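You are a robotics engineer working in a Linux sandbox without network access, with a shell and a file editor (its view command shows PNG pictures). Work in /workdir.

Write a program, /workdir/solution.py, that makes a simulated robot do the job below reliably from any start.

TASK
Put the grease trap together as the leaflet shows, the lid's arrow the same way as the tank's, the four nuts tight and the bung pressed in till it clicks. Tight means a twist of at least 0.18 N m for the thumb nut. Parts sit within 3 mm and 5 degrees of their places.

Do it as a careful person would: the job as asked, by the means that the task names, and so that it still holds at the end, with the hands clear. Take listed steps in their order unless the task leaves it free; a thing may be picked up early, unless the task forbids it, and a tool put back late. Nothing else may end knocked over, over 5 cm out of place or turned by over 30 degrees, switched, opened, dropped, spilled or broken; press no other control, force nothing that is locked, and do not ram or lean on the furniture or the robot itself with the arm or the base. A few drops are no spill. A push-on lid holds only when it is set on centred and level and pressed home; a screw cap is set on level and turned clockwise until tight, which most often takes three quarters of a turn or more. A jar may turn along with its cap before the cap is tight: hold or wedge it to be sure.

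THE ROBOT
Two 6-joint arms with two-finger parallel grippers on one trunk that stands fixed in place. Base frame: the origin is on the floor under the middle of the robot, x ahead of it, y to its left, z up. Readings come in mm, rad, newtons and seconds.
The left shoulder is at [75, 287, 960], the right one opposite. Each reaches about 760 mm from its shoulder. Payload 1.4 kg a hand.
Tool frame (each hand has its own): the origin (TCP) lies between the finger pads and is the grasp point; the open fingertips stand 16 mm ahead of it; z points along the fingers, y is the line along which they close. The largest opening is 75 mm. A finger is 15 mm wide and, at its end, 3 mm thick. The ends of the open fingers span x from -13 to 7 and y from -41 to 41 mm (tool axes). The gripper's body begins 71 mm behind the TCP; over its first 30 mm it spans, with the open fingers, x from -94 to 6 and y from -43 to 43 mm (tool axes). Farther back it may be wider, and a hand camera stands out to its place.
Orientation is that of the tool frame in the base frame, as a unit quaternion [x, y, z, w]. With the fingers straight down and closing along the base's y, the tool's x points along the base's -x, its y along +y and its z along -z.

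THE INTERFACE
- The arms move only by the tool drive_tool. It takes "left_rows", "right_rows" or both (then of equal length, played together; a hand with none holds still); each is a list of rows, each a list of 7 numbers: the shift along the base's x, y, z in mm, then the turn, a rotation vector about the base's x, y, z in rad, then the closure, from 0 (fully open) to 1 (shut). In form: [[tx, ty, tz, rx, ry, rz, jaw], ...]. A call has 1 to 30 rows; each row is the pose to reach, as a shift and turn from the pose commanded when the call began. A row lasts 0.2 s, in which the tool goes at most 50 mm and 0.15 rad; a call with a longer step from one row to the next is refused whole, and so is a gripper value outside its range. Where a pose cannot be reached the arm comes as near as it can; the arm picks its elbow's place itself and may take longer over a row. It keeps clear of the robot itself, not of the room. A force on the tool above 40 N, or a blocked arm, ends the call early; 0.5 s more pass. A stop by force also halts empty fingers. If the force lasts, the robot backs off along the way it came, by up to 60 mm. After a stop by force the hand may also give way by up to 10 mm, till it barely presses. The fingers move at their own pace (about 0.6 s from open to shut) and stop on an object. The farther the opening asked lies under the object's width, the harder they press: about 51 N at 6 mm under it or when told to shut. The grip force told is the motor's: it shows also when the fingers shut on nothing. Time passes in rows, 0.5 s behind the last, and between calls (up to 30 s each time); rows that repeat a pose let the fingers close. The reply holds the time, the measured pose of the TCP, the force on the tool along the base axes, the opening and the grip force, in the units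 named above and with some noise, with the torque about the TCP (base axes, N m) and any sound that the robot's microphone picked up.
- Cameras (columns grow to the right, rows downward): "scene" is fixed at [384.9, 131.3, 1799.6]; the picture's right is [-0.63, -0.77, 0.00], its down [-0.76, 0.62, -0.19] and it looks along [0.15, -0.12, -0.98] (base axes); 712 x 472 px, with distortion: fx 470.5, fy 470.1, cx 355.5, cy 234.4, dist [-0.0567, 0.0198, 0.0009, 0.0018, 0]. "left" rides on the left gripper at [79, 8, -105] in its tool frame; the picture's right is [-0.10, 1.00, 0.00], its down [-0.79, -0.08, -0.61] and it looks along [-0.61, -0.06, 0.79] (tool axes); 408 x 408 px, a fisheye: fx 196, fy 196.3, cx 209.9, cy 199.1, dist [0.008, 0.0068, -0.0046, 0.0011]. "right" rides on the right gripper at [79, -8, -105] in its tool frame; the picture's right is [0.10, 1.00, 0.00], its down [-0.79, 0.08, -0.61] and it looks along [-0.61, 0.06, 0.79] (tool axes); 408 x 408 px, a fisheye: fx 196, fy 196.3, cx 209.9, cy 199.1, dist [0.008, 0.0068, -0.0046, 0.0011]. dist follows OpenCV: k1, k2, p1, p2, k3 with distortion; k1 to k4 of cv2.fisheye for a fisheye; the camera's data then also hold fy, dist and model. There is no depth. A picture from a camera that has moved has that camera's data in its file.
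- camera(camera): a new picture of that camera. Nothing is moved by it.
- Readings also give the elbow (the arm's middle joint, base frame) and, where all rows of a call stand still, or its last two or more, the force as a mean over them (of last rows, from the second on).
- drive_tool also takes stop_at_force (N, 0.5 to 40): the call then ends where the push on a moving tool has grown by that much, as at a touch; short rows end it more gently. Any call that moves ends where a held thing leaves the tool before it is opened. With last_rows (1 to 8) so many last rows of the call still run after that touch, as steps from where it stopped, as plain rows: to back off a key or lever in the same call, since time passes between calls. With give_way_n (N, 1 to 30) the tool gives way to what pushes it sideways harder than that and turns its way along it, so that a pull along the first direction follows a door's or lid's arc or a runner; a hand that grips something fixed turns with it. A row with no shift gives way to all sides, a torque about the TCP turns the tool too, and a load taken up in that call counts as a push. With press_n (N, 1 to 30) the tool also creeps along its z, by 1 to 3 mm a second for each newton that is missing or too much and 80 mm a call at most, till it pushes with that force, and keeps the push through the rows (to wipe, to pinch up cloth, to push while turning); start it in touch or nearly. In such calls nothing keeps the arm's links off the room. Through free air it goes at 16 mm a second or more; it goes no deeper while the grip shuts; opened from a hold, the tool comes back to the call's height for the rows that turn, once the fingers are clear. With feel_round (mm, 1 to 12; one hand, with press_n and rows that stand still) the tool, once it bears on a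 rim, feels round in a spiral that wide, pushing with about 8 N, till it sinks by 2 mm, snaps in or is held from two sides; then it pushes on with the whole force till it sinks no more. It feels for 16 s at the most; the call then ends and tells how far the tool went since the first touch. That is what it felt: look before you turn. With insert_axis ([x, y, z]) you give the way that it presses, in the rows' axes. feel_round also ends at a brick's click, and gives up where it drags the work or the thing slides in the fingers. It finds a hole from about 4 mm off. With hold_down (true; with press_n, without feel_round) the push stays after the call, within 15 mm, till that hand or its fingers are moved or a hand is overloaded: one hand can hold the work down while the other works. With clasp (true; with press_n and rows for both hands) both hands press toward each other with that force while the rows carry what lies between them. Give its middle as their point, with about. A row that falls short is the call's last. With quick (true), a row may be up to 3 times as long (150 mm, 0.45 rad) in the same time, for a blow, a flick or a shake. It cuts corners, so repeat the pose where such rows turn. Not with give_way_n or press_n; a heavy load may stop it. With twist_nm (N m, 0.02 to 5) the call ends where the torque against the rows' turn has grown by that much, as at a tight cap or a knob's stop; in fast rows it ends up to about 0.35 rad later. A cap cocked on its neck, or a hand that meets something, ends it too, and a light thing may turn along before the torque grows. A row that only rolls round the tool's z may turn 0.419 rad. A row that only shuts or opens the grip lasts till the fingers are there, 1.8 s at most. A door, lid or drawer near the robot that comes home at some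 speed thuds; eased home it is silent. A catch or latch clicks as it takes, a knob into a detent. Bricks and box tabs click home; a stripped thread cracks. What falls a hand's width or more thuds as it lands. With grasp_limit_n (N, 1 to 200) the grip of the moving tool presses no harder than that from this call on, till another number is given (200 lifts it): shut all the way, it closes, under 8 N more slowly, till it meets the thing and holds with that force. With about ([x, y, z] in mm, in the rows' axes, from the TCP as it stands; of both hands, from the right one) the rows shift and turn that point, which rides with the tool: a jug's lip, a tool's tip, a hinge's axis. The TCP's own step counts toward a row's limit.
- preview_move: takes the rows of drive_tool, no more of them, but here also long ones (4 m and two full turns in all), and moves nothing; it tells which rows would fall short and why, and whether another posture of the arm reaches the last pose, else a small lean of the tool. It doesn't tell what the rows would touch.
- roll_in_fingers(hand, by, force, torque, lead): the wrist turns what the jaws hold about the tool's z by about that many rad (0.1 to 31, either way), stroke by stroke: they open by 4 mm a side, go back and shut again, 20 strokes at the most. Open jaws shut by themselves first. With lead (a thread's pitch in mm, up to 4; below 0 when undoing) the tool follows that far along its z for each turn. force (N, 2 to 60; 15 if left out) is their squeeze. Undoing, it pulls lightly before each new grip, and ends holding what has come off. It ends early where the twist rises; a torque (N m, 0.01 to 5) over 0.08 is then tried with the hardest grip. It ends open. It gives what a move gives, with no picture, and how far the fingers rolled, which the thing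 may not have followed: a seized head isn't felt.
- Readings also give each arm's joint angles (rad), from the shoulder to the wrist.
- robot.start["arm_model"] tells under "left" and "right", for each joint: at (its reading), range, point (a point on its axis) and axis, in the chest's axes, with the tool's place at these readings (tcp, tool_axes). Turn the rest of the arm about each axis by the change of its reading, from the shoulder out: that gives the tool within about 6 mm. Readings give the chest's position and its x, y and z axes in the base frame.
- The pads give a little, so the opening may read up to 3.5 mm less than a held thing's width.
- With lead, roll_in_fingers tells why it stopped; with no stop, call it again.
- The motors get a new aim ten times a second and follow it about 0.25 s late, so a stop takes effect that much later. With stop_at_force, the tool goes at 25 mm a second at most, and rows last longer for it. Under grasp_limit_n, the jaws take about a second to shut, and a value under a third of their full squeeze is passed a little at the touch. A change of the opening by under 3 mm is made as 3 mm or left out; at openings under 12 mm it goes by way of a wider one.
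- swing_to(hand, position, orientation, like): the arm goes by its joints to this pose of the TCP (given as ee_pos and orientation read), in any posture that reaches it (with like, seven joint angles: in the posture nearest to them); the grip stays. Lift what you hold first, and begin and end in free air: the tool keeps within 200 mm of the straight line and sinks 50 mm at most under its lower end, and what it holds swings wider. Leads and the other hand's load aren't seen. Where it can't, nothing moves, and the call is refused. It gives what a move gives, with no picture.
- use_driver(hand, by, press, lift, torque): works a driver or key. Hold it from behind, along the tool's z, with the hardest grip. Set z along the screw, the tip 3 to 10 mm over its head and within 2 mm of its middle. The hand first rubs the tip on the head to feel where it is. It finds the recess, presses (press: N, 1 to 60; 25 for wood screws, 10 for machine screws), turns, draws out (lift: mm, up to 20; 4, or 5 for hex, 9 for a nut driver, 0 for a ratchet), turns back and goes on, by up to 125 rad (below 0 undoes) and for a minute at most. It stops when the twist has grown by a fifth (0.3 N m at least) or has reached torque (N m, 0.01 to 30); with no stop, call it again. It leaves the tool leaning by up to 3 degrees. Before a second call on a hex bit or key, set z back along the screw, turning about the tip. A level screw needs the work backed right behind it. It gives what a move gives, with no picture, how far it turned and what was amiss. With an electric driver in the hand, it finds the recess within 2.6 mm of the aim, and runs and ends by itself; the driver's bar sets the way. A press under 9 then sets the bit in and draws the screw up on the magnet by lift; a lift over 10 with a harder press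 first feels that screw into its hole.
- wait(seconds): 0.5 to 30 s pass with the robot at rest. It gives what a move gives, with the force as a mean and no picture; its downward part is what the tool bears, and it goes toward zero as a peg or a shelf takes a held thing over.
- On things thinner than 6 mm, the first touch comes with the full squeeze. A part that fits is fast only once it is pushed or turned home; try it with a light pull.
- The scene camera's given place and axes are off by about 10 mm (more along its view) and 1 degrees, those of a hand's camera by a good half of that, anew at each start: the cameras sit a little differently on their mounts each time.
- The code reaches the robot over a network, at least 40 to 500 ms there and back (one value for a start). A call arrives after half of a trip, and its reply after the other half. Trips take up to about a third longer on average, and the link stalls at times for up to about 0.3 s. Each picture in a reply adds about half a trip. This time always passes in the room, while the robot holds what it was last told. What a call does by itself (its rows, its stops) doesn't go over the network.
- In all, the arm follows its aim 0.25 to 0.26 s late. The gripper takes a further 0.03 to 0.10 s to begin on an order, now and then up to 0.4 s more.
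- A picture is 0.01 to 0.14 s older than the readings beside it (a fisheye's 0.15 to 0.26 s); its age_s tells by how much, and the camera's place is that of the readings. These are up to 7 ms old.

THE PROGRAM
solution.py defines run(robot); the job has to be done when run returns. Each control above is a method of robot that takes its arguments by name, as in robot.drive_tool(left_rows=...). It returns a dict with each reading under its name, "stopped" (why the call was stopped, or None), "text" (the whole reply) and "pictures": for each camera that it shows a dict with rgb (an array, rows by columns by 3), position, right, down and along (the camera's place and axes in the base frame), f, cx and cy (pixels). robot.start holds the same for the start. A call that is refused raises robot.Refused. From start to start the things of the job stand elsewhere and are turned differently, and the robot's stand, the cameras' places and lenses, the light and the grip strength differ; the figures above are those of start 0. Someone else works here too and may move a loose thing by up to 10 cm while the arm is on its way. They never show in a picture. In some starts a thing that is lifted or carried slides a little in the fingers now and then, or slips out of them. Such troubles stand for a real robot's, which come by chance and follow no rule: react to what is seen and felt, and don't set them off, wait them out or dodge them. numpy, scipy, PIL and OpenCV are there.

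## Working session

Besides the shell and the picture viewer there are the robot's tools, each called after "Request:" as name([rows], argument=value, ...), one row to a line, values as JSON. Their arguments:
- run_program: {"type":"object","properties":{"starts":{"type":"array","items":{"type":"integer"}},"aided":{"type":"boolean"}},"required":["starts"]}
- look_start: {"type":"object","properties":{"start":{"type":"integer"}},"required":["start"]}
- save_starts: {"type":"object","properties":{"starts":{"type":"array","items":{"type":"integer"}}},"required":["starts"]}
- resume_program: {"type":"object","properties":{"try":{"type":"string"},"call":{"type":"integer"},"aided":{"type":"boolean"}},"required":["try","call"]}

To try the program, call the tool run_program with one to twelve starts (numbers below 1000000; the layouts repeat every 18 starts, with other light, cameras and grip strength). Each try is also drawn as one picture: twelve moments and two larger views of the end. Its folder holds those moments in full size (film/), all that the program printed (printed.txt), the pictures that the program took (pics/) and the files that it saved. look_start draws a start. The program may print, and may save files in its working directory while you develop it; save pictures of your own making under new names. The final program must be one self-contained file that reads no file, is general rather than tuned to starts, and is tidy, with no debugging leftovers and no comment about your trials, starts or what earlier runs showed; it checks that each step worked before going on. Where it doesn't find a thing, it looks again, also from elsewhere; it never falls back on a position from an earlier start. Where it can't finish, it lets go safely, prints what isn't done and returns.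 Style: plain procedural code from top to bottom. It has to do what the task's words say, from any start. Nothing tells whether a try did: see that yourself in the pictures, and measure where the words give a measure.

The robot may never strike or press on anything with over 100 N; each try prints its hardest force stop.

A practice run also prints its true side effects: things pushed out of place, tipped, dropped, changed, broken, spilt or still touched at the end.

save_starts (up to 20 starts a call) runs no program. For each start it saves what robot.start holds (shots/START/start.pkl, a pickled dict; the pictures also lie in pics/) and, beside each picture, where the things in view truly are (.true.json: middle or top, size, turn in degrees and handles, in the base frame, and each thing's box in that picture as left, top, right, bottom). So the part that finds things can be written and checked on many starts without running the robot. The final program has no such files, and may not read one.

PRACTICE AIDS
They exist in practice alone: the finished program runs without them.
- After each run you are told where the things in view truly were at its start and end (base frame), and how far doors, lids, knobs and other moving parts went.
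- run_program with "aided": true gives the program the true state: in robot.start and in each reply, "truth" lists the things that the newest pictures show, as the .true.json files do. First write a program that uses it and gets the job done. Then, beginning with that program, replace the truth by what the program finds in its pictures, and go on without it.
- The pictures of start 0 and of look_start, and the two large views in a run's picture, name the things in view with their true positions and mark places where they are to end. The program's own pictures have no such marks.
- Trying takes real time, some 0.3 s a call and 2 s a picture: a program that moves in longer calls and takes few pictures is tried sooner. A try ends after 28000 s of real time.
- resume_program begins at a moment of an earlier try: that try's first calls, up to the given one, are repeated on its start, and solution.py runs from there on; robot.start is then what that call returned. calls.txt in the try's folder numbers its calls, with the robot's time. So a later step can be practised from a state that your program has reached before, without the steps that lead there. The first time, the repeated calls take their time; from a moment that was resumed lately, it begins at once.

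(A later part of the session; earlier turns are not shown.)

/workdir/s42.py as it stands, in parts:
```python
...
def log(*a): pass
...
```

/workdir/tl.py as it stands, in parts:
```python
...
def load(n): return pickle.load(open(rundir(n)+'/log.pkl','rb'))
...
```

```bash
cd /workdir; cat grid.py; ls runs/090_start265 runs/090_start265/pics | head -20; sed -n 1,5p runs/090_start265/calls.txt; grep -n -i "stop" runs/090_start265/calls.txt | head; cat runs/090_start265/pics/$(ls runs/090_start265/pics | grep json | sed -n 30p)
```

```text
import sys,cv2,numpy as np,glob
run=sys.argv[1];opt=dict(a.split('=') for a in sys.argv[2:] if '=' in a);ns=[a for a in sys.argv[2:] if '=' not in a]
d=sorted(glob.glob('/workdir/runs/%s*'%run))[0];ims=[];s=float(opt.get('s',1));cols=int(opt.get('cols',4))
for n in ns:
    f=glob.glob('%s/pics/%03d_*.png'%(d,int(n)))[0];im=cv2.imread(f)
    if 'crop' in opt:
        x0,y0,x1,y1=map(int,opt['crop'].split(','));im=im[y0:y1,x0:x1]
    elif im.shape[1]!=408: im=cv2.resize(im,(408,408))
    if 'g' in opt: im=(255*(im/255.)**float(opt['g'])).astype(np.uint8)
    im=cv2.resize(im,None,fx=s,fy=s,interpolation=cv2.INTER_CUBIC);cv2.putText(im,f.split('/')[-1][:-4],(3,14),0,.5,(0,255,255),1);ims.append(im)
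while len(ims)%cols: ims.append(0*ims[0])
cv2.imwrite('/workdir/v/a.png',np.vstack([np.hstack(ims[i:i+cols]) for i in range(0,len(ims),cols)]))
runs/090_start265:
calls.txt
film
film.png
pics
printed.txt
solution.py

runs/090_start265/pics:
000_left.json
000_left.png
000_right.json
000_right.png
000_scene.json
000_scene.png
003_left.json
003_left.png
005_left.json
005_left.png
008_left.json
1 7.2 s drive_tool
2 7.4 s camera
3 11.2 s drive_tool
4 11.4 s camera
5 19.8 s drive_tool
{"position": [280.1, 40.3, 1019.8], "right": [-0.8982, 0.4249, -0.1125], "down": [-0.0424, 0.1708, 0.9844], "along": [0.4375, 0.889, -0.1354], "f": 196.0, "cx": 209.9, "cy": 199.1, "fy": 196.3, "dist": [0.008, 0.0068, -0.0046, 0.0011], "model": "fisheye", "age_s": 0.257}
```

```bash
cd /workdir && cat > s78.py <<'E'
"""the picture that shows most of the filled tank just before the lid goes on"""
import sys,glob,json,cv2,numpy as np,re,os
ims=[]
for d in sorted(glob.glob('runs/%s_*'%sys.argv[1])):
    rows=[]
    for f in sorted(glob.glob(d+'/pics/*_left.png')+glob.glob(d+'/pics/*_right.png'),key=lambda f:int(os.path.basename(f).split('_')[0])):
        n=int(os.path.basename(f).split('_')[0])
        if n>620: break
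        im=np.log(cv2.GaussianBlur(cv2.imread(f),(0,0),1).astype(np.float32)+12);b,g,r=np.moveaxis(im,2,0)
        warm,cool=r-g-np.median(r-g),g-b-np.median(g-b)
        blue=((warm<-.18)&(cool<-.25))[60:300,60:350].sum()
        j=json.load(open(f[:-3]+'json'));rows.append((n,f,blue,np.array(j['position'])))
    good=[x for x in rows if x[2]>120]
    # the pipe check is the last picture with the baffle in it before the long jump to the lid
    k=max(i for i in range(len(rows)-1) if rows[i][2]>120 and np.linalg.norm(rows[i+1][3]-rows[i][3])>170 and rows[i][0]<=good[-1][0] and rows[i][3][2]<1060)
    print(d,rows[k][0],rows[k][2],rows[k][3],'last blue',good[-1][0])
    im=(255*(cv2.imread(rows[k][1])/255.)**.7).astype(np.uint8);cv2.putText(im,d[-3:]+' #%d'%rows[k][0],(3,14),0,.5,(0,255,255),1);ims.append(im)
while len(ims)%4: ims.append(0*ims[0])
cv2.imwrite('v/a.png',np.vstack([np.hstack(ims[i:i+4]) for i in range(0,len(ims),4)]))
E
python3 s78.py 090
```

```text
runs/090_start265 267 13208 [420.9 413.6 914.5] last blue 267
runs/090_start266 281 4686 [407.4 329.9 887.5] last blue 306
runs/090_start267 290 15299 [424.3 399.7 915.2] last blue 290
runs/090_start268 283 13047 [459.9 433.  906.9] last blue 283
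runs/090_start269 348 11834 [428.9 399.7 925.5] last blue 348
runs/090_start270 302 2046 [441.2 -85.1 894.7] last blue 302
runs/090_start271 268 16605 [438.7 412.  913. ] last blue 268
runs/090_start272 240 11962 [450.2 421.9 910.4] last blue 240
runs/090_start273 284 14955 [459.1 405.1 909.5] last blue 284
runs/090_start274 268 15495 [423.8 406.5 908.9] last blue 268
runs/090_start275 301 1490 [443.1 -66.1 884.7] last blue 520
runs/090_start276 295 1418 [442.2 -74.4 890.7] last blue 295
```

View /workdir/v/a.png

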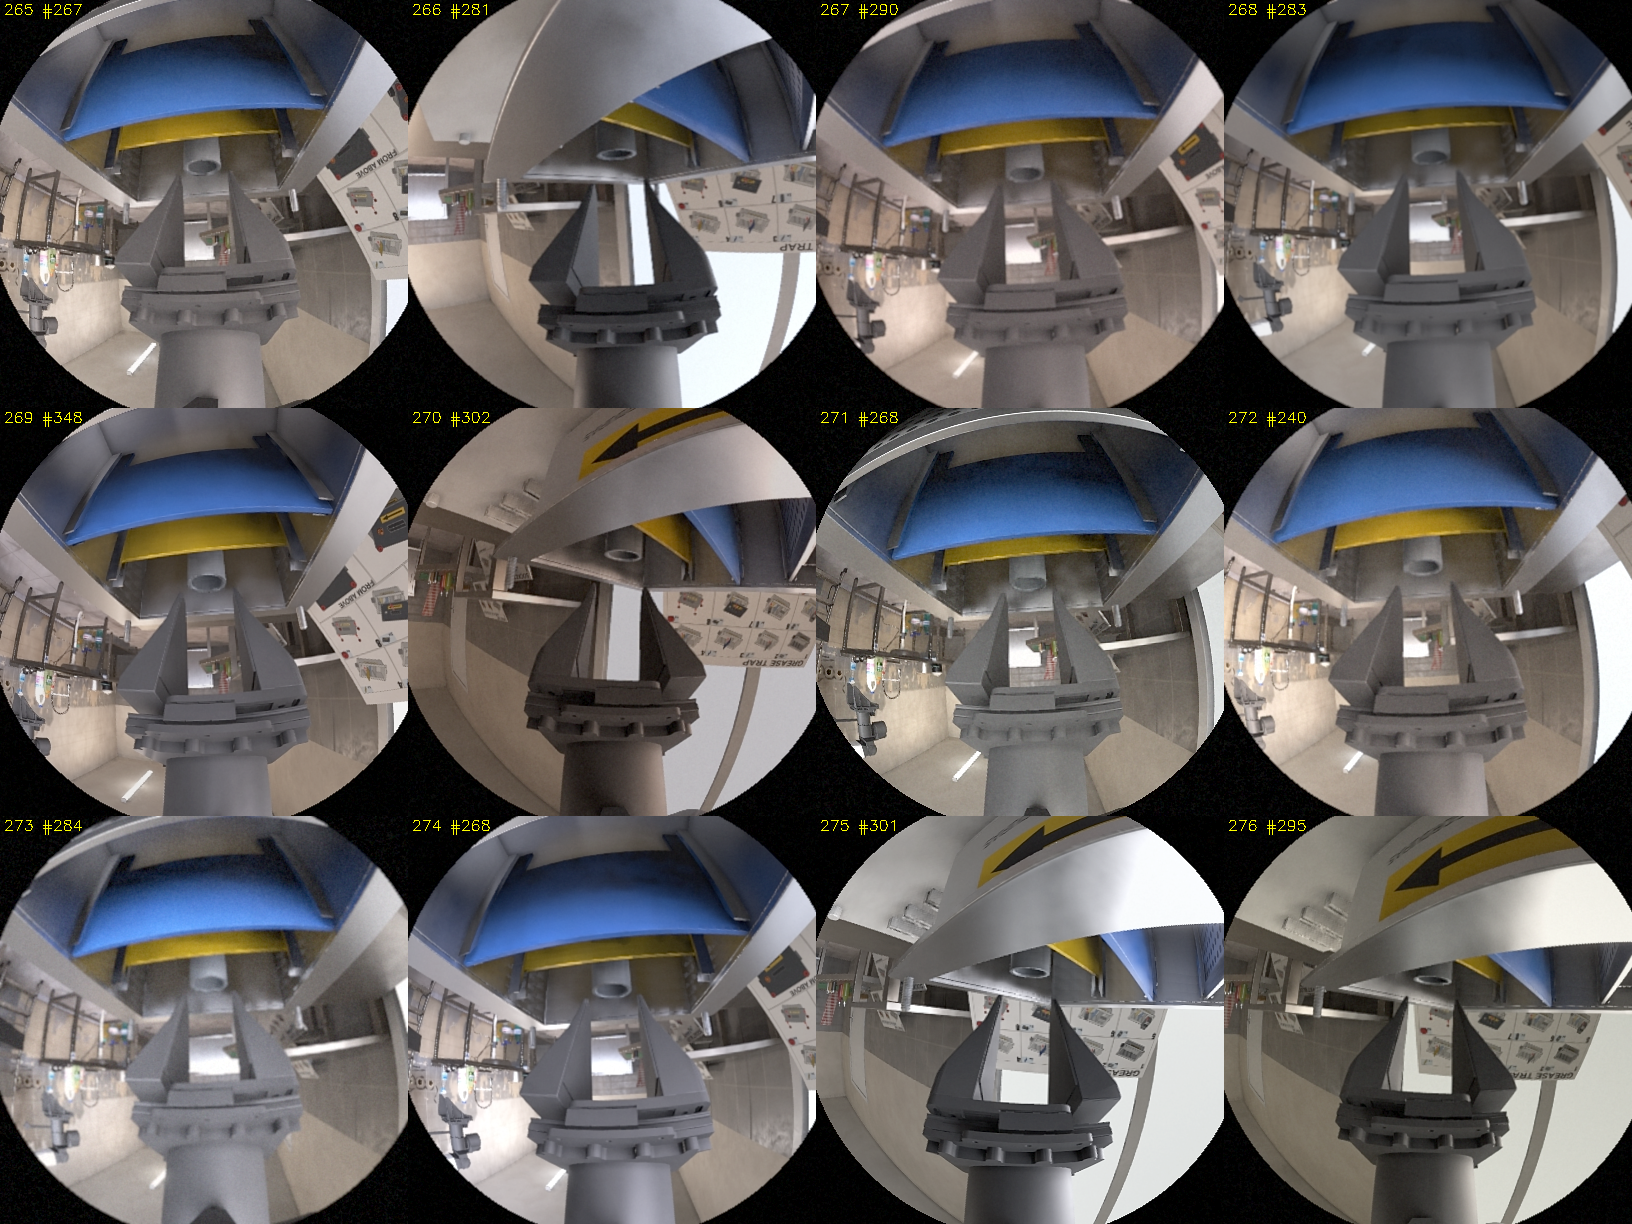

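```bash
cd /workdir && cmp solution.py final_v2.py && cat > solution.py <<'E'
import numpy as np
GOAL={'screen':(-35,815),'baffle':(10,816),'weir':(55,806),'strainer':(-73,None),'pipe':(84,810)}
def run(robot):
    T={t['name']:t for t in robot.start.get('truth') or []}
    for c in ('scene','left','right'):
        T.update({t['name']:t for t in robot.camera(camera=c)['truth']})
    k=next(t for n,t in T.items() if 'tank' in n);a=np.radians(k['yaw']);R=np.array([[np.cos(a),np.sin(a)],[-np.sin(a),np.cos(a)]])
    for key,(x,z) in GOAL.items():
        t=next((t for n,t in T.items() if key in n),None)
        if t is None: print(key,'hidden');continue
        p=R@(np.array(t['centre'][:2])-k['centre'][:2])-(x,0)
        print('%s off %.1f mm z %.0f yaw %.0f tilt %s'%(key,np.hypot(*p),t['centre'][2],(t['yaw']-k['yaw']+45)%90-45,t.get('tilt')),end='; ')
    print()
E
for r in 265:267 266:281 269:348; do sed -n "$((${r#*:}-1)),$((${r#*:}+4))p" runs/090_start${r%:*}/calls.txt | tr '\n' '|'; echo; done
```

```text
266 417.0 s drive_tool|267 417.2 s camera|268 420.4 s drive_tool|269 420.6 s camera|270 422.8 s drive_tool|271 424.9 s drive_tool|
280 393.2 s drive_tool|281 395.0 s drive_tool|282 396.2 s drive_tool|283 396.3 s camera|284 403.5 s drive_tool|285 403.6 s camera|
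347 564.9 s drive_tool|348 565.2 s camera|349 566.6 s drive_tool|350 566.8 s camera|351 568.6 s drive_tool|352 570.5 s drive_tool|
```

Request:
resume_program(try="090_start269", call=350, aided=true)

```text
start 269: the program ran to its end; ended at 568 s after 3 calls; force stops 0; side effects: none; picture: runs/091_start269/film.png
truly, at the start (base frame, mm): grease trap tank middle [450.0, 365.0, 818.0], turned -42.0 degrees; perforated screen middle [682.0, 190.0, 797.0], turned -42.0 degrees; arched baffle middle [608.0, 256.0, 798.0], turned -42.0 degrees; low weir middle [645.0, 223.0, 788.0], turned -42.0 degrees; crumb strainer middle [533.0, 134.0, 798.0], turned 48.0 degrees; outlet pipe middle [615.0, 61.0, 792.0], turned -42.0 degrees; trap lid middle [226.0, 507.0, 768.0], turned 48.0 degrees; thumb nut middle [259.0, 338.0, 761.0], turned -42.0 degrees; thumb nut middle [303.0, 298.0, 761.0], turned -42.0 degrees; thumb nut middle [348.0, 258.0, 761.0], turned -42.0 degrees; thumb nut middle [393.0, 218.0, 761.0], turned -42.0 degrees; inspection bung middle [438.0, 178.0, 765.0], turned -42.0 degrees; white parts board middle [422.0, 333.0, 754.0], turned -42.0 degrees; tart middle [200.0, 741.0, 754.0], turned -168.0 degrees; grease trap leaflet middle [715.0, 499.0, 873.0], turned -52.0 degrees
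truly, at the end (base frame, mm): grease trap tank middle [450.0, 365.0, 818.0], turned -42.0 degrees; low weir middle [491.0, 328.0, 806.0], turned -42.0 degrees; outlet pipe middle [512.0, 308.0, 810.0], turned -86.0 degrees; trap lid middle [451.0, 364.0, 881.0], turned -42.0 degrees; thumb nut middle [258.0, 338.0, 761.0], turned -42.0 degrees; thumb nut middle [303.0, 298.0, 761.0], turned -42.0 degrees; thumb nut middle [348.0, 258.0, 761.0], turned -42.0 degrees; thumb nut middle [393.0, 218.0, 761.0], turned -42.0 degrees; inspection bung middle [438.0, 178.0, 765.0], turned -42.0 degrees; white parts board middle [422.0, 333.0, 754.0], turned -42.0 degrees; grease trap leaflet middle [715.0, 499.0, 873.0], turned -52.0 degrees
screen off 1.7 mm z 815 yaw 0 tilt 0; baffle off 0.5 mm z 816 yaw 0 tilt 0; weir off 0.2 mm z 806 yaw 0 tilt 0; strainer off 1.1 mm z 816 yaw 0 tilt 0; pipe off 0.9 mm z 810 yaw -44 tilt 0;
```

```bash
cd /workdir && cat solution.py && wc final_v2.py && ls
```

```text
import numpy as np
GOAL={'screen':(-35,815),'baffle':(10,816),'weir':(55,806),'strainer':(-73,None),'pipe':(84,810)}
def run(robot):
    T={t['name']:t for t in robot.start.get('truth') or []}
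    for c in ('scene','left','right'):
        T.update({t['name']:t for t in robot.camera(camera=c)['truth']})
    k=next(t for n,t in T.items() if 'tank' in n);a=np.radians(k['yaw']);R=np.array([[np.cos(a),np.sin(a)],[-np.sin(a),np.cos(a)]])
    for key,(x,z) in GOAL.items():
        t=next((t for n,t in T.items() if key in n),None)
        if t is None: print(key,'hidden');continue
        p=R@(np.array(t['centre'][:2])-k['centre'][:2])-(x,0)
        print('%s off %.1f mm z %.0f yaw %.0f tilt %s'%(key,np.hypot(*p),t['centre'][2],(t['yaw']-k['yaw']+45)%90-45,t.get('tilt')),end='; ')
    print()
  2211  14160 105021 final_v2.py
ba0.py
build.py
chk.py
dev
e1.py
e2.py
ed1.py
ed2.py
ed3.py
ed4.py
ed5.py
exp
final_v1.py
final_v2.py
fing.pkl
fing.py
geo.pkl
geo.py
geoF.pkl
grid.py
kin.py
lay.pkl
lf.sh
lg.sh
lib.py
lq.sh
o0.txt
o1.txt
pics
runs
s1.py
s10.py
s11.py
s12.py
s13.py
s14.py
s15.py
s16.py
s17.py
s18.py
s19.py
s2.py
s20.py
s21.py
s22.py
s23.py
s24.py
s25.py
s26.py
s27.py
s28.py
s29.py
s3.py
s30.py
s31.py
s32.py
s33.py
s34.py
s35.py
s36.py
s37.py
s38.py
s39.py
s4.py
s40.py
s41.py
s42.py
s43.py
s44.py
s45.py
s46.py
s47.py
s48.py
s49.py
s5.py
s50.out
s50.pkl
s50.py
s51.py
s52.py
s53.py
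s54.pkl
s54.py
s55.py
s56.pkl
s56.py
s57.py
s58.py
s59.py
s6.py
s60.py
s61.py
s62.py
s63.py
s64.py
s65.py
s66.py
s67.py
s68.py
s69.py
s7.py
s70.pkl
s70.py
s71.py
s72.py
s73.py
s74.py
s75.py
s76.py
s77.py
s78.py
s7b.py
s8.py
s9.py
shots
show.py
show2.py
solution.py
src
src_ctx10
src_ctx11
src_ctx12
src_ctx13
src_ctx14
src_ctx15
src_ctx16
src_ctx16b
src_ctx3
src_ctx4
src_ctx5
src_ctx6
src_ctx7
src_ctx8
src_ctx9
start0
strainer_set.pkl
strainer_set_a.pkl
sub.py
sumr.py
tl.py
tl.sh
v
vis0.py
z1.py
```

```bash
cd /workdir && cat s78.py; ls runs | tail -30; sed -n 255,285p runs/090_start265/calls.txt | cut -c1-170
```

```text
"""the picture that shows most of the filled tank just before the lid goes on"""
import sys,glob,json,cv2,numpy as np,re,os
ims=[]
for d in sorted(glob.glob('runs/%s_*'%sys.argv[1])):
    rows=[]
    for f in sorted(glob.glob(d+'/pics/*_left.png')+glob.glob(d+'/pics/*_right.png'),key=lambda f:int(os.path.basename(f).split('_')[0])):
        n=int(os.path.basename(f).split('_')[0])
        if n>620: break
        im=np.log(cv2.GaussianBlur(cv2.imread(f),(0,0),1).astype(np.float32)+12);b,g,r=np.moveaxis(im,2,0)
        warm,cool=r-g-np.median(r-g),g-b-np.median(g-b)
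        blue=((warm<-.18)&(cool<-.25))[60:300,60:350].sum()
        j=json.load(open(f[:-3]+'json'));rows.append((n,f,blue,np.array(j['position'])))
    good=[x for x in rows if x[2]>120]
    # the pipe check is the last picture with the baffle in it before the long jump to the lid
    k=max(i for i in range(len(rows)-1) if rows[i][2]>120 and np.linalg.norm(rows[i+1][3]-rows[i][3])>170 and rows[i][0]<=good[-1][0] and rows[i][3][2]<1060)
    print(d,rows[k][0],rows[k][2],rows[k][3],'last blue',good[-1][0])
    im=(255*(cv2.imread(rows[k][1])/255.)**.7).astype(np.uint8);cv2.putText(im,d[-3:]+' #%d'%rows[k][0],(3,14),0,.5,(0,255,255),1);ims.append(im)
while len(ims)%4: ims.append(0*ims[0])
cv2.imwrite('v/a.png',np.vstack([np.hstack(ims[i:i+4]) for i in range(0,len(ims),4)]))
087_start252
088_start253
088_start254
088_start255
088_start256
088_start257
088_start258
088_start259
088_start260
088_start261
088_start262
088_start263
088_start264
089_start245
089_start249
089_start253
089_start258
090_start265
090_start266
090_start267
090_start268
090_start269
090_start270
090_start271
090_start272
090_start273
090_start274
090_start275
090_start276
091_start269
255 390.8 s drive_tool
256 392.2 s drive_tool
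257 392.4 s camera
258 393.9 s drive_tool
259 394.8 s drive_tool
260 395.7 s drive_tool
261 396.6 s drive_tool
262 402.9 s drive_tool
263 403.1 s camera
264 409.9 s drive_tool
265 410.1 s camera
266 417.0 s drive_tool
267 417.2 s camera
268 420.4 s drive_tool
269 420.6 s camera
270 422.8 s drive_tool
271 424.9 s drive_tool
272 425.1 s camera
273 436.1 s drive_tool
274 436.3 s camera
275 438.3 s drive_tool
276 438.5 s camera
277 440.5 s drive_tool
278 440.7 s camera
279 442.0 s drive_tool
280 443.0 s drive_tool
281 443.2 s camera
282 444.9 s drive_tool
283 446.8 s drive_tool
284 448.1 s drive_tool
285 448.3 s camera
```

```bash
cd /workdir && cat runs/090_start265/printed.txt | cut -c1-220 | tail -60; cat grid.py; cat tl.sh
```

```text
nut 4: tightened with 0.48 N m
far right nut: the left arm was stopped: stopped in row 4 (left hand): the force on the tool passed its limit at 40 N (the readings are from after the stop); the commanded pose is now the measured one
nut 3: tightened with 0.50 N m
nut 2: tightened with 0.41 N m
nut 1: tightened with 0.37 N m
The grease trap is put together.
import sys,cv2,numpy as np,glob
run=sys.argv[1];opt=dict(a.split('=') for a in sys.argv[2:] if '=' in a);ns=[a for a in sys.argv[2:] if '=' not in a]
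d=sorted(glob.glob('/workdir/runs/%s*'%run))[0];ims=[];s=float(opt.get('s',1));cols=int(opt.get('cols',4))
for n in ns:
    f=glob.glob('%s/pics/%03d_*.png'%(d,int(n)))[0];im=cv2.imread(f)
    if 'crop' in opt:
        x0,y0,x1,y1=map(int,opt['crop'].split(','));im=im[y0:y1,x0:x1]
    elif im.shape[1]!=408: im=cv2.resize(im,(408,408))
    if 'g' in opt: im=(255*(im/255.)**float(opt['g'])).astype(np.uint8)
    im=cv2.resize(im,None,fx=s,fy=s,interpolation=cv2.INTER_CUBIC);cv2.putText(im,f.split('/')[-1][:-4],(3,14),0,.5,(0,255,255),1);ims.append(im)
while len(ims)%cols: ims.append(0*ims[0])
cv2.imwrite('/workdir/v/a.png',np.vstack([np.hstack(ims[i:i+cols]) for i in range(0,len(ims),cols)]))
#!/bin/bash
d=$(ls -d /workdir/runs/$1* | tail -1); echo $d
grep -E "${2:-==|truth|SLID|shown|holds|TROUBLE|spot|slack|closed in|shut|in slot|left |EXC}" $d/dev.txt | grep -v "  see " | sed 's/  */ /g' | cut -c1-${3:-150}
```

Request:
resume_program(try="090_start265", call=269, aided=true)

```text
start 265: the program ran to its end; ended at 422 s after 3 calls; force stops 0; side effects: gt lid is still touched; picture: runs/092_start265/film.png
truly, at the start (base frame, mm): grease trap tank middle [452.0, 374.0, 818.0], turned -43.0 degrees; perforated screen middle [681.0, 195.0, 797.0], turned -43.0 degrees; arched baffle middle [608.0, 263.0, 798.0], turned -43.0 degrees; low weir middle [644.0, 229.0, 788.0], turned -43.0 degrees; crumb strainer middle [531.0, 142.0, 798.0], turned 47.0 degrees; outlet pipe middle [612.0, 68.0, 792.0], turned -43.0 degrees; trap lid middle [230.0, 520.0, 768.0], turned 47.0 degrees; thumb nut middle [260.0, 350.0, 761.0], turned -43.0 degrees; thumb nut middle [304.0, 310.0, 761.0], turned -43.0 degrees; thumb nut middle [348.0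, 269.0, 761.0], turned -43.0 degrees; thumb nut middle [393.0, 228.0, 761.0], turned -43.0 degrees; inspection bung middle [437.0, 188.0, 765.0], turned -43.0 degrees; white parts board middle [423.0, 343.0, 754.0], turned -43.0 degrees
truly, at the end (base frame, mm): grease trap tank middle [452.0, 374.0, 818.0], turned -43.0 degrees; outlet pipe middle [514.0, 317.0, 810.0], turned -58.0 degrees; trap lid middle [452.0, 373.0, 881.0], turned -43.0 degrees; thumb nut middle [260.0, 350.0, 761.0], turned -43.0 degrees; thumb nut middle [304.0, 310.0, 761.0], turned -43.0 degrees; thumb nut middle [348.0, 269.0, 761.0], turned -43.0 degrees; thumb nut middle [392.0, 228.0, 761.0], turned -43.0 degrees; inspection bung middle [437.0, 188.0, 765.0], turned -43.0 degrees; white parts board middle [423.0, 343.0, 754.0], turned -43.0 degrees; grease trap leaflet middle [712.0, 547.0, 873.0], turned -55.0 degrees
screen off 0.6 mm z 815 yaw 1 tilt 0; baffle off 0.4 mm z 816 yaw 0 tilt 0; weir off 0.9 mm z 806 yaw 0 tilt 0; strainer off 1.0 mm z 816 yaw 0 tilt 0; pipe off 0.6 mm z 810 yaw -15 tilt 0;
```

```bash
cd /workdir; echo ----; grep -n -i "pipe" final_v2.py | cut -c1-200 | head -60; python3 - <<'E'
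import json
t=json.load(open('/workdir/shots/0/pics/000_scene.true.json')) if __import__('os').path.exists('/workdir/shots/0/pics/000_scene.true.json') else None
if t:
    L=t if isinstance(t,list) else t.get('things',t)
    for x in L:
        if 'pipe' in str(x): print(x)
E
```

```text
----
1:"""Assembles the grease trap: screen, baffle, weir, strainer, pipe, lid, four thumb nuts, bung.
399:    "pipe": joined(prism(circle(13.9), 0, 80), rim(circle(10.9), 0, 80, 3)),
418:BOARD_PLACE = {"tank": pose((0, 42, 0)), "strainer": pose((215, -75, 0)), "pipe": pose((325, -75, 0)),
423:SPARE_PLACE = {**BOARD_PLACE, "pipe": pose((275, -75, 0)), "bung": pose((65, -100, 0))}
426:GOAL = {"strainer": pose((STRAINER_X, .4, TANK_FLOOR), rot_z(90 * DEG)), "pipe": pose((SPIGOT_X, 0, TANK_FLOOR)),
429:WEIGHT = {"screen": 1.1, "baffle": .8, "weir": .8, "strainer": 1., "pipe": .3, "lid": 3., "bung": .1,
1141:ROUND = ["pipe", *SMALL]
1268:JAWS = {"strainer": (72, (48, 60), 63, 26), "pipe": (44, (23, 30), 35, 26), "lid": (34, (12, 18), 34, 30),
1919:def fit_pipe(name):
1920:    """Lowers the pipe into the outlet's chamber and works it onto the spigot."""
1936:        raise Trouble("the pipe does not go onto its spigot")
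2203:             ("pipe", fit_pipe, "pipe"), ("lid", fit_lid, "lid"),
{'name': 'outlet pipe', 'centre': [433.0, -400.0, 792.0], 'size': [28.0, 28.0, 80.0], 'yaw': -93.0, 'tilt': 0, 'foot_top_z': [752.0, 832.0], 'box': [511, 159, 536, 182]}
```

View /workdir/start0/pics/000_scene.png

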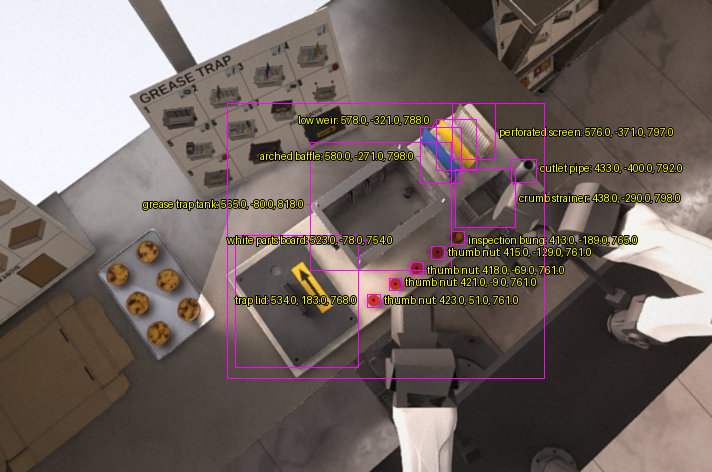

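Request:
resume_program(try="090_start266", call=283, aided=true)

```text
start 266: the program ran to its end; ended at 397 s after 3 calls; force stops 0; side effects: gt lid is still touched; picture: runs/093_start266/film.png
truly, at the start (base frame, mm): grease trap tank middle [472.0, 393.0, 818.0], turned -37.0 degrees; perforated screen middle [719.0, 240.0, 797.0], turned -37.0 degrees; arched baffle middle [638.0, 299.0, 798.0], turned -37.0 degrees; low weir middle [679.0, 270.0, 788.0], turned -37.0 degrees; crumb strainer middle [575.0, 171.0, 798.0], turned 53.0 degrees; outlet pipe middle [663.0, 106.0, 792.0], turned -37.0 degrees; trap lid middle [236.0, 516.0, 768.0], turned 53.0 degrees; thumb nut middle [284.0, 350.0, 761.0], turned -37.0 degrees; thumb nut middle [332.0, 314.0, 761.0], turned -37.0 degrees; thumb nut middle [380.0, 278.0, 761.0], turned -37.0 degrees; thumb nut middle [428.0, 242.0, 761.0], turned -37.0 degrees; inspection bung middle [476.0, 207.0, 765.0], turned -37.0 degrees; white parts board middle [447.0, 360.0, 754.0], turned -37.0 degrees
truly, at the end (base frame, mm): grease trap tank middle [472.0, 393.0, 818.0], turned -37.0 degrees; perforated screen middle [443.0, 414.0, 815.0], turned -37.0 degrees; arched baffle middle [480.0, 388.0, 816.0], turned -37.0 degrees; low weir middle [516.0, 361.0, 806.0], turned -36.0 degrees; crumb strainer middle [413.0, 437.0, 816.0], turned 143.0 degrees; outlet pipe middle [539.0, 343.0, 810.0], turned -6.0 degrees; trap lid middle [236.0, 515.0, 805.0], turned 53.0 degrees; thumb nut middle [284.0, 350.0, 761.0], turned -37.0 degrees; thumb nut middle [332.0, 314.0, 761.0], turned -37.0 degrees; thumb nut middle [380.0, 278.0, 761.0], turned -37.0 degrees; thumb nut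 middle [428.0, 242.0, 761.0], turned -37.0 degrees; inspection bung middle [476.0, 207.0, 765.0], turned -37.0 degrees; tart middle [200.0, 741.0, 754.0], turned -168.0 degrees; white parts board middle [447.0, 359.0, 754.0], turned -37.0 degrees; tart middle [260.0, 801.0, 754.0], turned -54.0 degrees; tart middle [142.0, 800.0, 754.0], turned 135.0 degrees
screen off 1.0 mm z 815 yaw 0 tilt 0; baffle off 1.0 mm z 816 yaw 0 tilt 0; weir off 1.1 mm z 806 yaw 1 tilt 0; strainer off 0.7 mm z 816 yaw 0 tilt 0; pipe off 0.6 mm z 810 yaw 31 tilt 0;
```

Request:
resume_program(try="090_start267", call=290, aided=true)

```text
start 267: the program ran to its end; ended at 466 s after 3 calls; force stops 0; side effects: none; picture: runs/094_start267/film.png
truly, at the start (base frame, mm): grease trap tank middle [451.0, 365.0, 818.0], turned -46.0 degrees; perforated screen middle [670.0, 173.0, 797.0], turned -46.0 degrees; arched baffle middle [601.0, 245.0, 798.0], turned -46.0 degrees; low weir middle [636.0, 209.0, 788.0], turned -46.0 degrees; crumb strainer middle [517.0, 129.0, 798.0], turned 44.0 degrees; outlet pipe middle [594.0, 50.0, 792.0], turned -46.0 degrees; trap lid middle [239.0, 524.0, 768.0], turned 44.0 degrees; thumb nut middle [259.0, 352.0, 761.0], turned -46.0 degrees; thumb nut middle [300.0, 309.0, 761.0], turned -46.0 degrees; thumb nut middle [342.0, 266.0, 761.0], turned -46.0 degrees; thumb nut middle [384.0, 223.0, 761.0], turned -46.0 degrees; inspection bung middle [426.0, 180.0, 765.0], turned -46.0 degrees; white parts board middle [421.0, 336.0, 754.0], turned -46.0 degrees
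truly, at the end (base frame, mm): grease trap tank middle [451.0, 365.0, 818.0], turned -46.0 degrees; outlet pipe middle [509.0, 304.0, 810.0], turned -61.0 degrees; trap lid middle [452.0, 365.0, 881.0], turned -46.0 degrees; thumb nut middle [259.0, 352.0, 761.0], turned -46.0 degrees; thumb nut middle [300.0, 309.0, 761.0], turned -46.0 degrees; thumb nut middle [342.0, 266.0, 761.0], turned -46.0 degrees; thumb nut middle [384.0, 223.0, 761.0], turned -46.0 degrees; inspection bung middle [426.0, 180.0, 765.0], turned -46.0 degrees; white parts board middle [421.0, 335.0, 754.0], turned -46.0 degrees; grease trap leaflet middle [753.0, 574.0, 873.0], turned -55.0 degrees
screen off 1.4 mm z 815 yaw 0 tilt 0; baffle off 0.2 mm z 816 yaw 0 tilt 0; weir off 1.0 mm z 806 yaw 0 tilt 0; strainer off 0.6 mm z 816 yaw 0 tilt 0; pipe off 0.7 mm z 810 yaw -15 tilt 0;
```

Request:
resume_program(try="090_start268", call=283, aided=true)

```text
start 268: the program ran to its end; ended at 428 s after 3 calls; force stops 0; side effects: gt lid is still touched; picture: runs/095_start268/film.png
truly, at the start (base frame, mm): grease trap tank middle [489.0, 391.0, 818.0], turned -48.0 degrees; perforated screen middle [702.0, 193.0, 797.0], turned -48.0 degrees; arched baffle middle [635.0, 267.0, 798.0], turned -48.0 degrees; low weir middle [668.0, 230.0, 788.0], turned -48.0 degrees; crumb strainer middle [547.0, 154.0, 798.0], turned 42.0 degrees; outlet pipe middle [621.0, 72.0, 792.0], turned -48.0 degrees; trap lid middle [281.0, 556.0, 768.0], turned 42.0 degrees; thumb nut middle [296.0, 385.0, 761.0], turned -48.0 degrees; thumb nut middle [336.0, 340.0, 761.0], turned -48.0 degrees; thumb nut middle [377.0, 296.0, 761.0], turned -48.0 degrees; thumb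 nut middle [417.0, 252.0, 761.0], turned -48.0 degrees; inspection bung middle [458.0, 207.0, 765.0], turned -48.0 degrees; white parts board middle [458.0, 363.0, 754.0], turned -48.0 degrees
truly, at the end (base frame, mm): grease trap tank middle [489.0, 391.0, 818.0], turned -48.0 degrees; perforated screen middle [465.0, 417.0, 815.0], turned -48.0 degrees; arched baffle middle [496.0, 384.0, 816.0], turned -48.0 degrees; low weir middle [525.0, 350.0, 806.0], turned -47.0 degrees; crumb strainer middle [439.0, 445.0, 816.0], turned 132.0 degrees; outlet pipe middle [545.0, 329.0, 810.0], turned -78.0 degrees; trap lid middle [282.0, 557.0, 805.0], turned 42.0 degrees; thumb nut middle [296.0, 384.0, 761.0], turned -48.0 degrees; thumb nut middle [336.0, 340.0, 761.0], turned -48.0 degrees; thumb nut middle [377.0, 296.0, 761.0], turned -48.0 degrees; thumb nut middle [417.0, 252.0, 761.0], turned -48.0 degrees; inspection bung middle [458.0, 207.0, 765.0], turned -48.0 degrees; tart middle [200.0, 741.0, 754.0], turned -168.0 degrees; tart middle [260.0, 801.0, 754.0], turned -54.0 degrees; white parts board middle [458.0, 363.0, 754.0], turned -48.0 degrees; tart middle [142.0, 800.0, 754.0], turned 135.0 degrees
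screen off 0.6 mm z 815 yaw 0 tilt 0; baffle off 0.5 mm z 816 yaw 0 tilt 0; weir off 0.8 mm z 806 yaw 1 tilt 0; strainer off 1.2 mm z 816 yaw 0 tilt 0; pipe off 0.5 mm z 810 yaw -30 tilt 0;
```

Request:
resume_program(try="090_start270", call=302, aided=true)

```text
start 270: the program ran to its end; ended at 440 s after 3 calls; force stops 0; side effects: none; picture: runs/096_start270/film.png
truly, at the start (base frame, mm): grease trap tank middle [565.0, -80.0, 818.0], turned -93.0 degrees; perforated screen middle [576.0, -371.0, 797.0], turned -93.0 degrees; arched baffle middle [580.0, -271.0, 798.0], turned -93.0 degrees; low weir middle [578.0, -321.0, 788.0], turned -93.0 degrees; crumb strainer middle [438.0, -290.0, 798.0], turned -3.0 degrees; outlet pipe middle [433.0, -400.0, 792.0], turned -93.0 degrees; trap lid middle [534.0, 183.0, 768.0], turned -3.0 degrees; thumb nut middle [423.0, 51.0, 761.0], turned -93.0 degrees; thumb nut middle [421.0, -9.0, 761.0], turned -93.0 degrees; thumb nut middle [418.0, -69.0, 761.0], turned -93.0 degrees; thumb nut middle [415.0, -129.0, 761.0], turned -93.0 degrees; inspection bung middle [413.0, -189.0, 765.0], turned -93.0 degrees; white parts board middle [523.0, -78.0, 754.0], turned -93.0 degrees
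truly, at the end (base frame, mm): grease trap tank middle [540.0, -75.0, 818.0], turned -78.0 degrees; outlet pipe middle [557.0, -157.0, 810.0], turned -109.0 degrees; trap lid middle [540.0, -74.0, 881.0], turned -78.0 degrees; thumb nut middle [423.0, 51.0, 761.0], turned -93.0 degrees; thumb nut middle [420.0, -9.0, 761.0], turned -93.0 degrees; thumb nut middle [418.0, -69.0, 761.0], turned -93.0 degrees; thumb nut middle [415.0, -129.0, 761.0], turned -93.0 degrees; inspection bung middle [412.0, -189.0, 765.0], turned -93.0 degrees; white parts board middle [522.0, -78.0, 754.0], turned -93.0 degrees; grease trap leaflet middle [908.0, -9.0, 873.0], turned -102.0 degrees
screen off 0.8 mm z 815 yaw 0 tilt 0; baffle off 1.2 mm z 816 yaw 0 tilt 0; weir off 0.9 mm z 806 yaw 0 tilt 0; strainer off 0.6 mm z 816 yaw 0 tilt 0; pipe off 0.5 mm z 810 yaw -31 tilt 0;
```

Request:
resume_program(try="090_start271", call=268, aided=true)

```text
start 271: the program ran to its end; ended at 494 s after 3 calls; force stops 0; side effects: gt lid is still touched; picture: runs/097_start271/film.png
truly, at the start (base frame, mm): grease trap tank middle [463.0, 373.0, 818.0], turned -46.0 degrees; perforated screen middle [682.0, 182.0, 797.0], turned -46.0 degrees; arched baffle middle [613.0, 254.0, 798.0], turned -46.0 degrees; low weir middle [648.0, 218.0, 788.0], turned -46.0 degrees; crumb strainer middle [529.0, 137.0, 798.0], turned 44.0 degrees; outlet pipe middle [606.0, 59.0, 792.0], turned -46.0 degrees; trap lid middle [250.0, 531.0, 768.0], turned 44.0 degrees; thumb nut middle [270.0, 360.0, 761.0], turned -46.0 degrees; thumb nut middle [312.0, 317.0, 761.0], turned -46.0 degrees; thumb nut middle [354.0, 274.0, 761.0], turned -46.0 degrees; thumb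 nut middle [396.0, 231.0, 761.0], turned -46.0 degrees; inspection bung middle [438.0, 188.0, 765.0], turned -46.0 degrees; white parts board middle [433.0, 344.0, 754.0], turned -46.0 degrees
truly, at the end (base frame, mm): grease trap tank middle [463.0, 373.0, 818.0], turned -46.0 degrees; outlet pipe middle [522.0, 312.0, 810.0], turned -61.0 degrees; trap lid middle [464.0, 373.0, 899.0], turned -45.0 degrees; thumb nut middle [270.0, 360.0, 761.0], turned -46.0 degrees; thumb nut middle [312.0, 317.0, 761.0], turned -46.0 degrees; thumb nut middle [354.0, 274.0, 761.0], turned -46.0 degrees; thumb nut middle [396.0, 231.0, 761.0], turned -46.0 degrees; inspection bung middle [438.0, 188.0, 765.0], turned -46.0 degrees; white parts board middle [433.0, 344.0, 754.0], turned -46.0 degrees; grease trap leaflet middle [604.0, 667.0, 873.0], turned -30.0 degrees
screen off 0.7 mm z 815 yaw 0 tilt 0; baffle off 0.2 mm z 816 yaw 0 tilt 0; weir off 0.6 mm z 806 yaw 1 tilt 0; strainer off 1.5 mm z 816 yaw 0 tilt 0; pipe off 0.9 mm z 810 yaw -15 tilt 0;
```

Request:
resume_program(try="090_start272", call=240, aided=true)

```text
start 272: the program ran to its end; ended at 374 s after 3 calls; force stops 0; side effects: none; picture: runs/098_start272/film.png
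truly, at the start (base frame, mm): grease trap tank middle [470.0, 382.0, 818.0], turned -41.0 degrees; perforated screen middle [703.0, 208.0, 797.0], turned -41.0 degrees; arched baffle middle [628.0, 275.0, 798.0], turned -41.0 degrees; low weir middle [666.0, 241.0, 788.0], turned -41.0 degrees; crumb strainer middle [554.0, 152.0, 798.0], turned 49.0 degrees; outlet pipe middle [637.0, 79.0, 792.0], turned -41.0 degrees; trap lid middle [246.0, 524.0, 768.0], turned 49.0 degrees; thumb nut middle [279.0, 354.0, 761.0], turned -41.0 degrees; thumb nut middle [324.0, 315.0, 761.0], turned -41.0 degrees; thumb nut middle [369.0, 275.0, 761.0], turned -41.0 degrees; thumb nut middle [414.0, 235.0, 761.0], turned -41.0 degrees; inspection bung middle [459.0, 196.0, 765.0], turned -41.0 degrees; white parts board middle [442.0, 351.0, 754.0], turned -41.0 degrees
truly, at the end (base frame, mm): grease trap tank middle [470.0, 382.0, 818.0], turned -41.0 degrees; trap lid middle [470.0, 382.0, 881.0], turned -41.0 degrees; thumb nut middle [279.0, 354.0, 761.0], turned -41.0 degrees; thumb nut middle [324.0, 315.0, 761.0], turned -41.0 degrees; thumb nut middle [369.0, 275.0, 761.0], turned -41.0 degrees; thumb nut middle [414.0, 235.0, 761.0], turned -41.0 degrees; inspection bung middle [459.0, 196.0, 765.0], turned -41.0 degrees; white parts board middle [442.0, 350.0, 754.0], turned -41.0 degrees; grease trap leaflet middle [545.0, 650.0, 873.0], turned -48.0 degrees
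screen off 0.6 mm z 815 yaw 0 tilt 0; baffle off 0.7 mm z 816 yaw 0 tilt 0; weir off 0.5 mm z 806 yaw 0 tilt 0; strainer off 0.9 mm z 816 yaw 2 tilt 0; pipe off 1.0 mm z 810 yaw -16 tilt 0;
```

Request:
resume_program(try="090_start273", call=284, aided=true)

```text
start 273: the program ran to its end; ended at 554 s after 3 calls; force stops 0; side effects: none; picture: runs/099_start273/film.png
truly, at the start (base frame, mm): grease trap tank middle [480.0, 370.0, 818.0], turned -51.0 degrees; perforated screen middle [682.0, 161.0, 797.0], turned -51.0 degrees; arched baffle middle [619.0, 238.0, 798.0], turned -51.0 degrees; low weir middle [651.0, 200.0, 788.0], turned -51.0 degrees; crumb strainer middle [526.0, 129.0, 798.0], turned 39.0 degrees; outlet pipe middle [596.0, 44.0, 792.0], turned -51.0 degrees; trap lid middle [281.0, 545.0, 768.0], turned 39.0 degrees; thumb nut middle [287.0, 373.0, 761.0], turned -51.0 degrees; thumb nut middle [325.0, 327.0, 761.0], turned -51.0 degrees; thumb nut middle [363.0, 280.0, 761.0], turned -51.0 degrees; thumb nut middle [401.0, 234.0, 761.0], turned -51.0 degrees; inspection bung middle [439.0, 188.0, 765.0], turned -51.0 degrees; white parts board middle [447.0, 343.0, 754.0], turned -51.0 degrees
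truly, at the end (base frame, mm): grease trap tank middle [480.0, 370.0, 818.0], turned -51.0 degrees; outlet pipe middle [533.0, 305.0, 810.0], turned -80.0 degrees; trap lid middle [479.0, 369.0, 881.0], turned -51.0 degrees; thumb nut middle [287.0, 373.0, 761.0], turned -51.0 degrees; thumb nut middle [325.0, 327.0, 761.0], turned -51.0 degrees; thumb nut middle [363.0, 280.0, 761.0], turned -51.0 degrees; thumb nut middle [401.0, 234.0, 761.0], turned -51.0 degrees; inspection bung middle [439.0, 188.0, 765.0], turned -51.0 degrees; white parts board middle [447.0, 343.0, 754.0], turned -51.0 degrees
screen off 0.2 mm z 815 yaw 0 tilt 0; baffle off 0.4 mm z 816 yaw 0 tilt 0; weir off 0.8 mm z 806 yaw 1 tilt 0; strainer off 1.2 mm z 816 yaw 1 tilt 0; pipe off 0.3 mm z 810 yaw -29 tilt 0;
```

Request:
resume_program(try="090_start274", call=268, aided=true)

```text
start 274: the program ran to its end; ended at 416 s after 3 calls; force stops 0; side effects: gt lid is still touched; picture: runs/100_start274/film.png
truly, at the start (base frame, mm): grease trap tank middle [446.0, 362.0, 818.0], turned -46.0 degrees; perforated screen middle [665.0, 171.0, 797.0], turned -46.0 degrees; arched baffle middle [595.0, 243.0, 798.0], turned -46.0 degrees; low weir middle [630.0, 207.0, 788.0], turned -46.0 degrees; crumb strainer middle [511.0, 127.0, 798.0], turned 44.0 degrees; outlet pipe middle [588.0, 48.0, 792.0], turned -46.0 degrees; trap lid middle [233.0, 521.0, 768.0], turned 44.0 degrees; thumb nut middle [253.0, 350.0, 761.0], turned -46.0 degrees; thumb nut middle [295.0, 307.0, 761.0], turned -46.0 degrees; thumb nut middle [337.0, 264.0, 761.0], turned -46.0 degrees; thumb nut middle [378.0, 221.0, 761.0], turned -46.0 degrees; inspection bung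 middle [420.0, 177.0, 765.0], turned -46.0 degrees; white parts board middle [415.0, 333.0, 754.0], turned -46.0 degrees
truly, at the end (base frame, mm): grease trap tank middle [445.0, 362.0, 818.0], turned -46.0 degrees; trap lid middle [446.0, 362.0, 881.0], turned -46.0 degrees; thumb nut middle [253.0, 350.0, 761.0], turned -46.0 degrees; thumb nut middle [295.0, 307.0, 761.0], turned -46.0 degrees; thumb nut middle [336.0, 264.0, 761.0], turned -46.0 degrees; thumb nut middle [378.0, 221.0, 761.0], turned -46.0 degrees; inspection bung middle [420.0, 177.0, 765.0], turned -46.0 degrees; white parts board middle [415.0, 333.0, 754.0], turned -46.0 degrees; grease trap leaflet middle [740.0, 555.0, 873.0], turned -51.0 degrees
screen off 1.5 mm z 815 yaw 0 tilt 0; baffle off 1.1 mm z 816 yaw 0 tilt 0; weir off 1.0 mm z 806 yaw 0 tilt 0; strainer off 1.6 mm z 816 yaw 0 tilt 0; pipe off 0.8 mm z 810 yaw -15 tilt 0;
```

Request:
resume_program(try="090_start275", call=301, aided=true)

```text
start 275: the program ran to its end; ended at 460 s after 3 calls; force stops 0; side effects: none; picture: runs/101_start275/film.png
truly, at the start (base frame, mm): grease trap tank middle [561.0, -44.0, 818.0], turned -90.0 degrees; perforated screen middle [585.0, -334.0, 797.0], turned -90.0 degrees; arched baffle middle [585.0, -234.0, 798.0], turned -90.0 degrees; low weir middle [585.0, -284.0, 788.0], turned -90.0 degrees; crumb strainer middle [444.0, -259.0, 798.0], turned 0.0 degrees; outlet pipe middle [444.0, -369.0, 792.0], turned -90.0 degrees; trap lid middle [519.0, 218.0, 768.0], turned 0.0 degrees; thumb nut middle [414.0, 81.0, 761.0], turned -90.0 degrees; thumb nut middle [414.0, 21.0, 761.0], turned -90.0 degrees; thumb nut middle [414.0, -39.0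, 761.0], turned -90.0 degrees; thumb nut middle [414.0, -99.0, 761.0], turned -90.0 degrees; inspection bung middle [414.0, -159.0, 765.0], turned -90.0 degrees; white parts board middle [519.0, -44.0, 754.0], turned -90.0 degrees
truly, at the end (base frame, mm): grease trap tank middle [537.0, -40.0, 818.0], turned -76.0 degrees; outlet pipe middle [558.0, -121.0, 810.0], turned -106.0 degrees; trap lid middle [537.0, -41.0, 881.0], turned -76.0 degrees; thumb nut middle [414.0, 81.0, 761.0], turned -90.0 degrees; thumb nut middle [414.0, 21.0, 761.0], turned -90.0 degrees; thumb nut middle [414.0, -39.0, 761.0], turned -90.0 degrees; thumb nut middle [414.0, -99.0, 761.0], turned -90.0 degrees; inspection bung middle [414.0, -159.0, 765.0], turned -90.0 degrees; white parts board middle [519.0, -44.0, 754.0], turned -90.0 degrees; grease trap leaflet middle [842.0, -166.0, 873.0], turned -110.0 degrees
screen off 0.5 mm z 815 yaw 0 tilt 0; baffle off 1.4 mm z 816 yaw 0 tilt 0; weir off 0.5 mm z 806 yaw 0 tilt 0; strainer off 0.4 mm z 816 yaw 0 tilt 0; pipe off 0.8 mm z 810 yaw -30 tilt 0;
```

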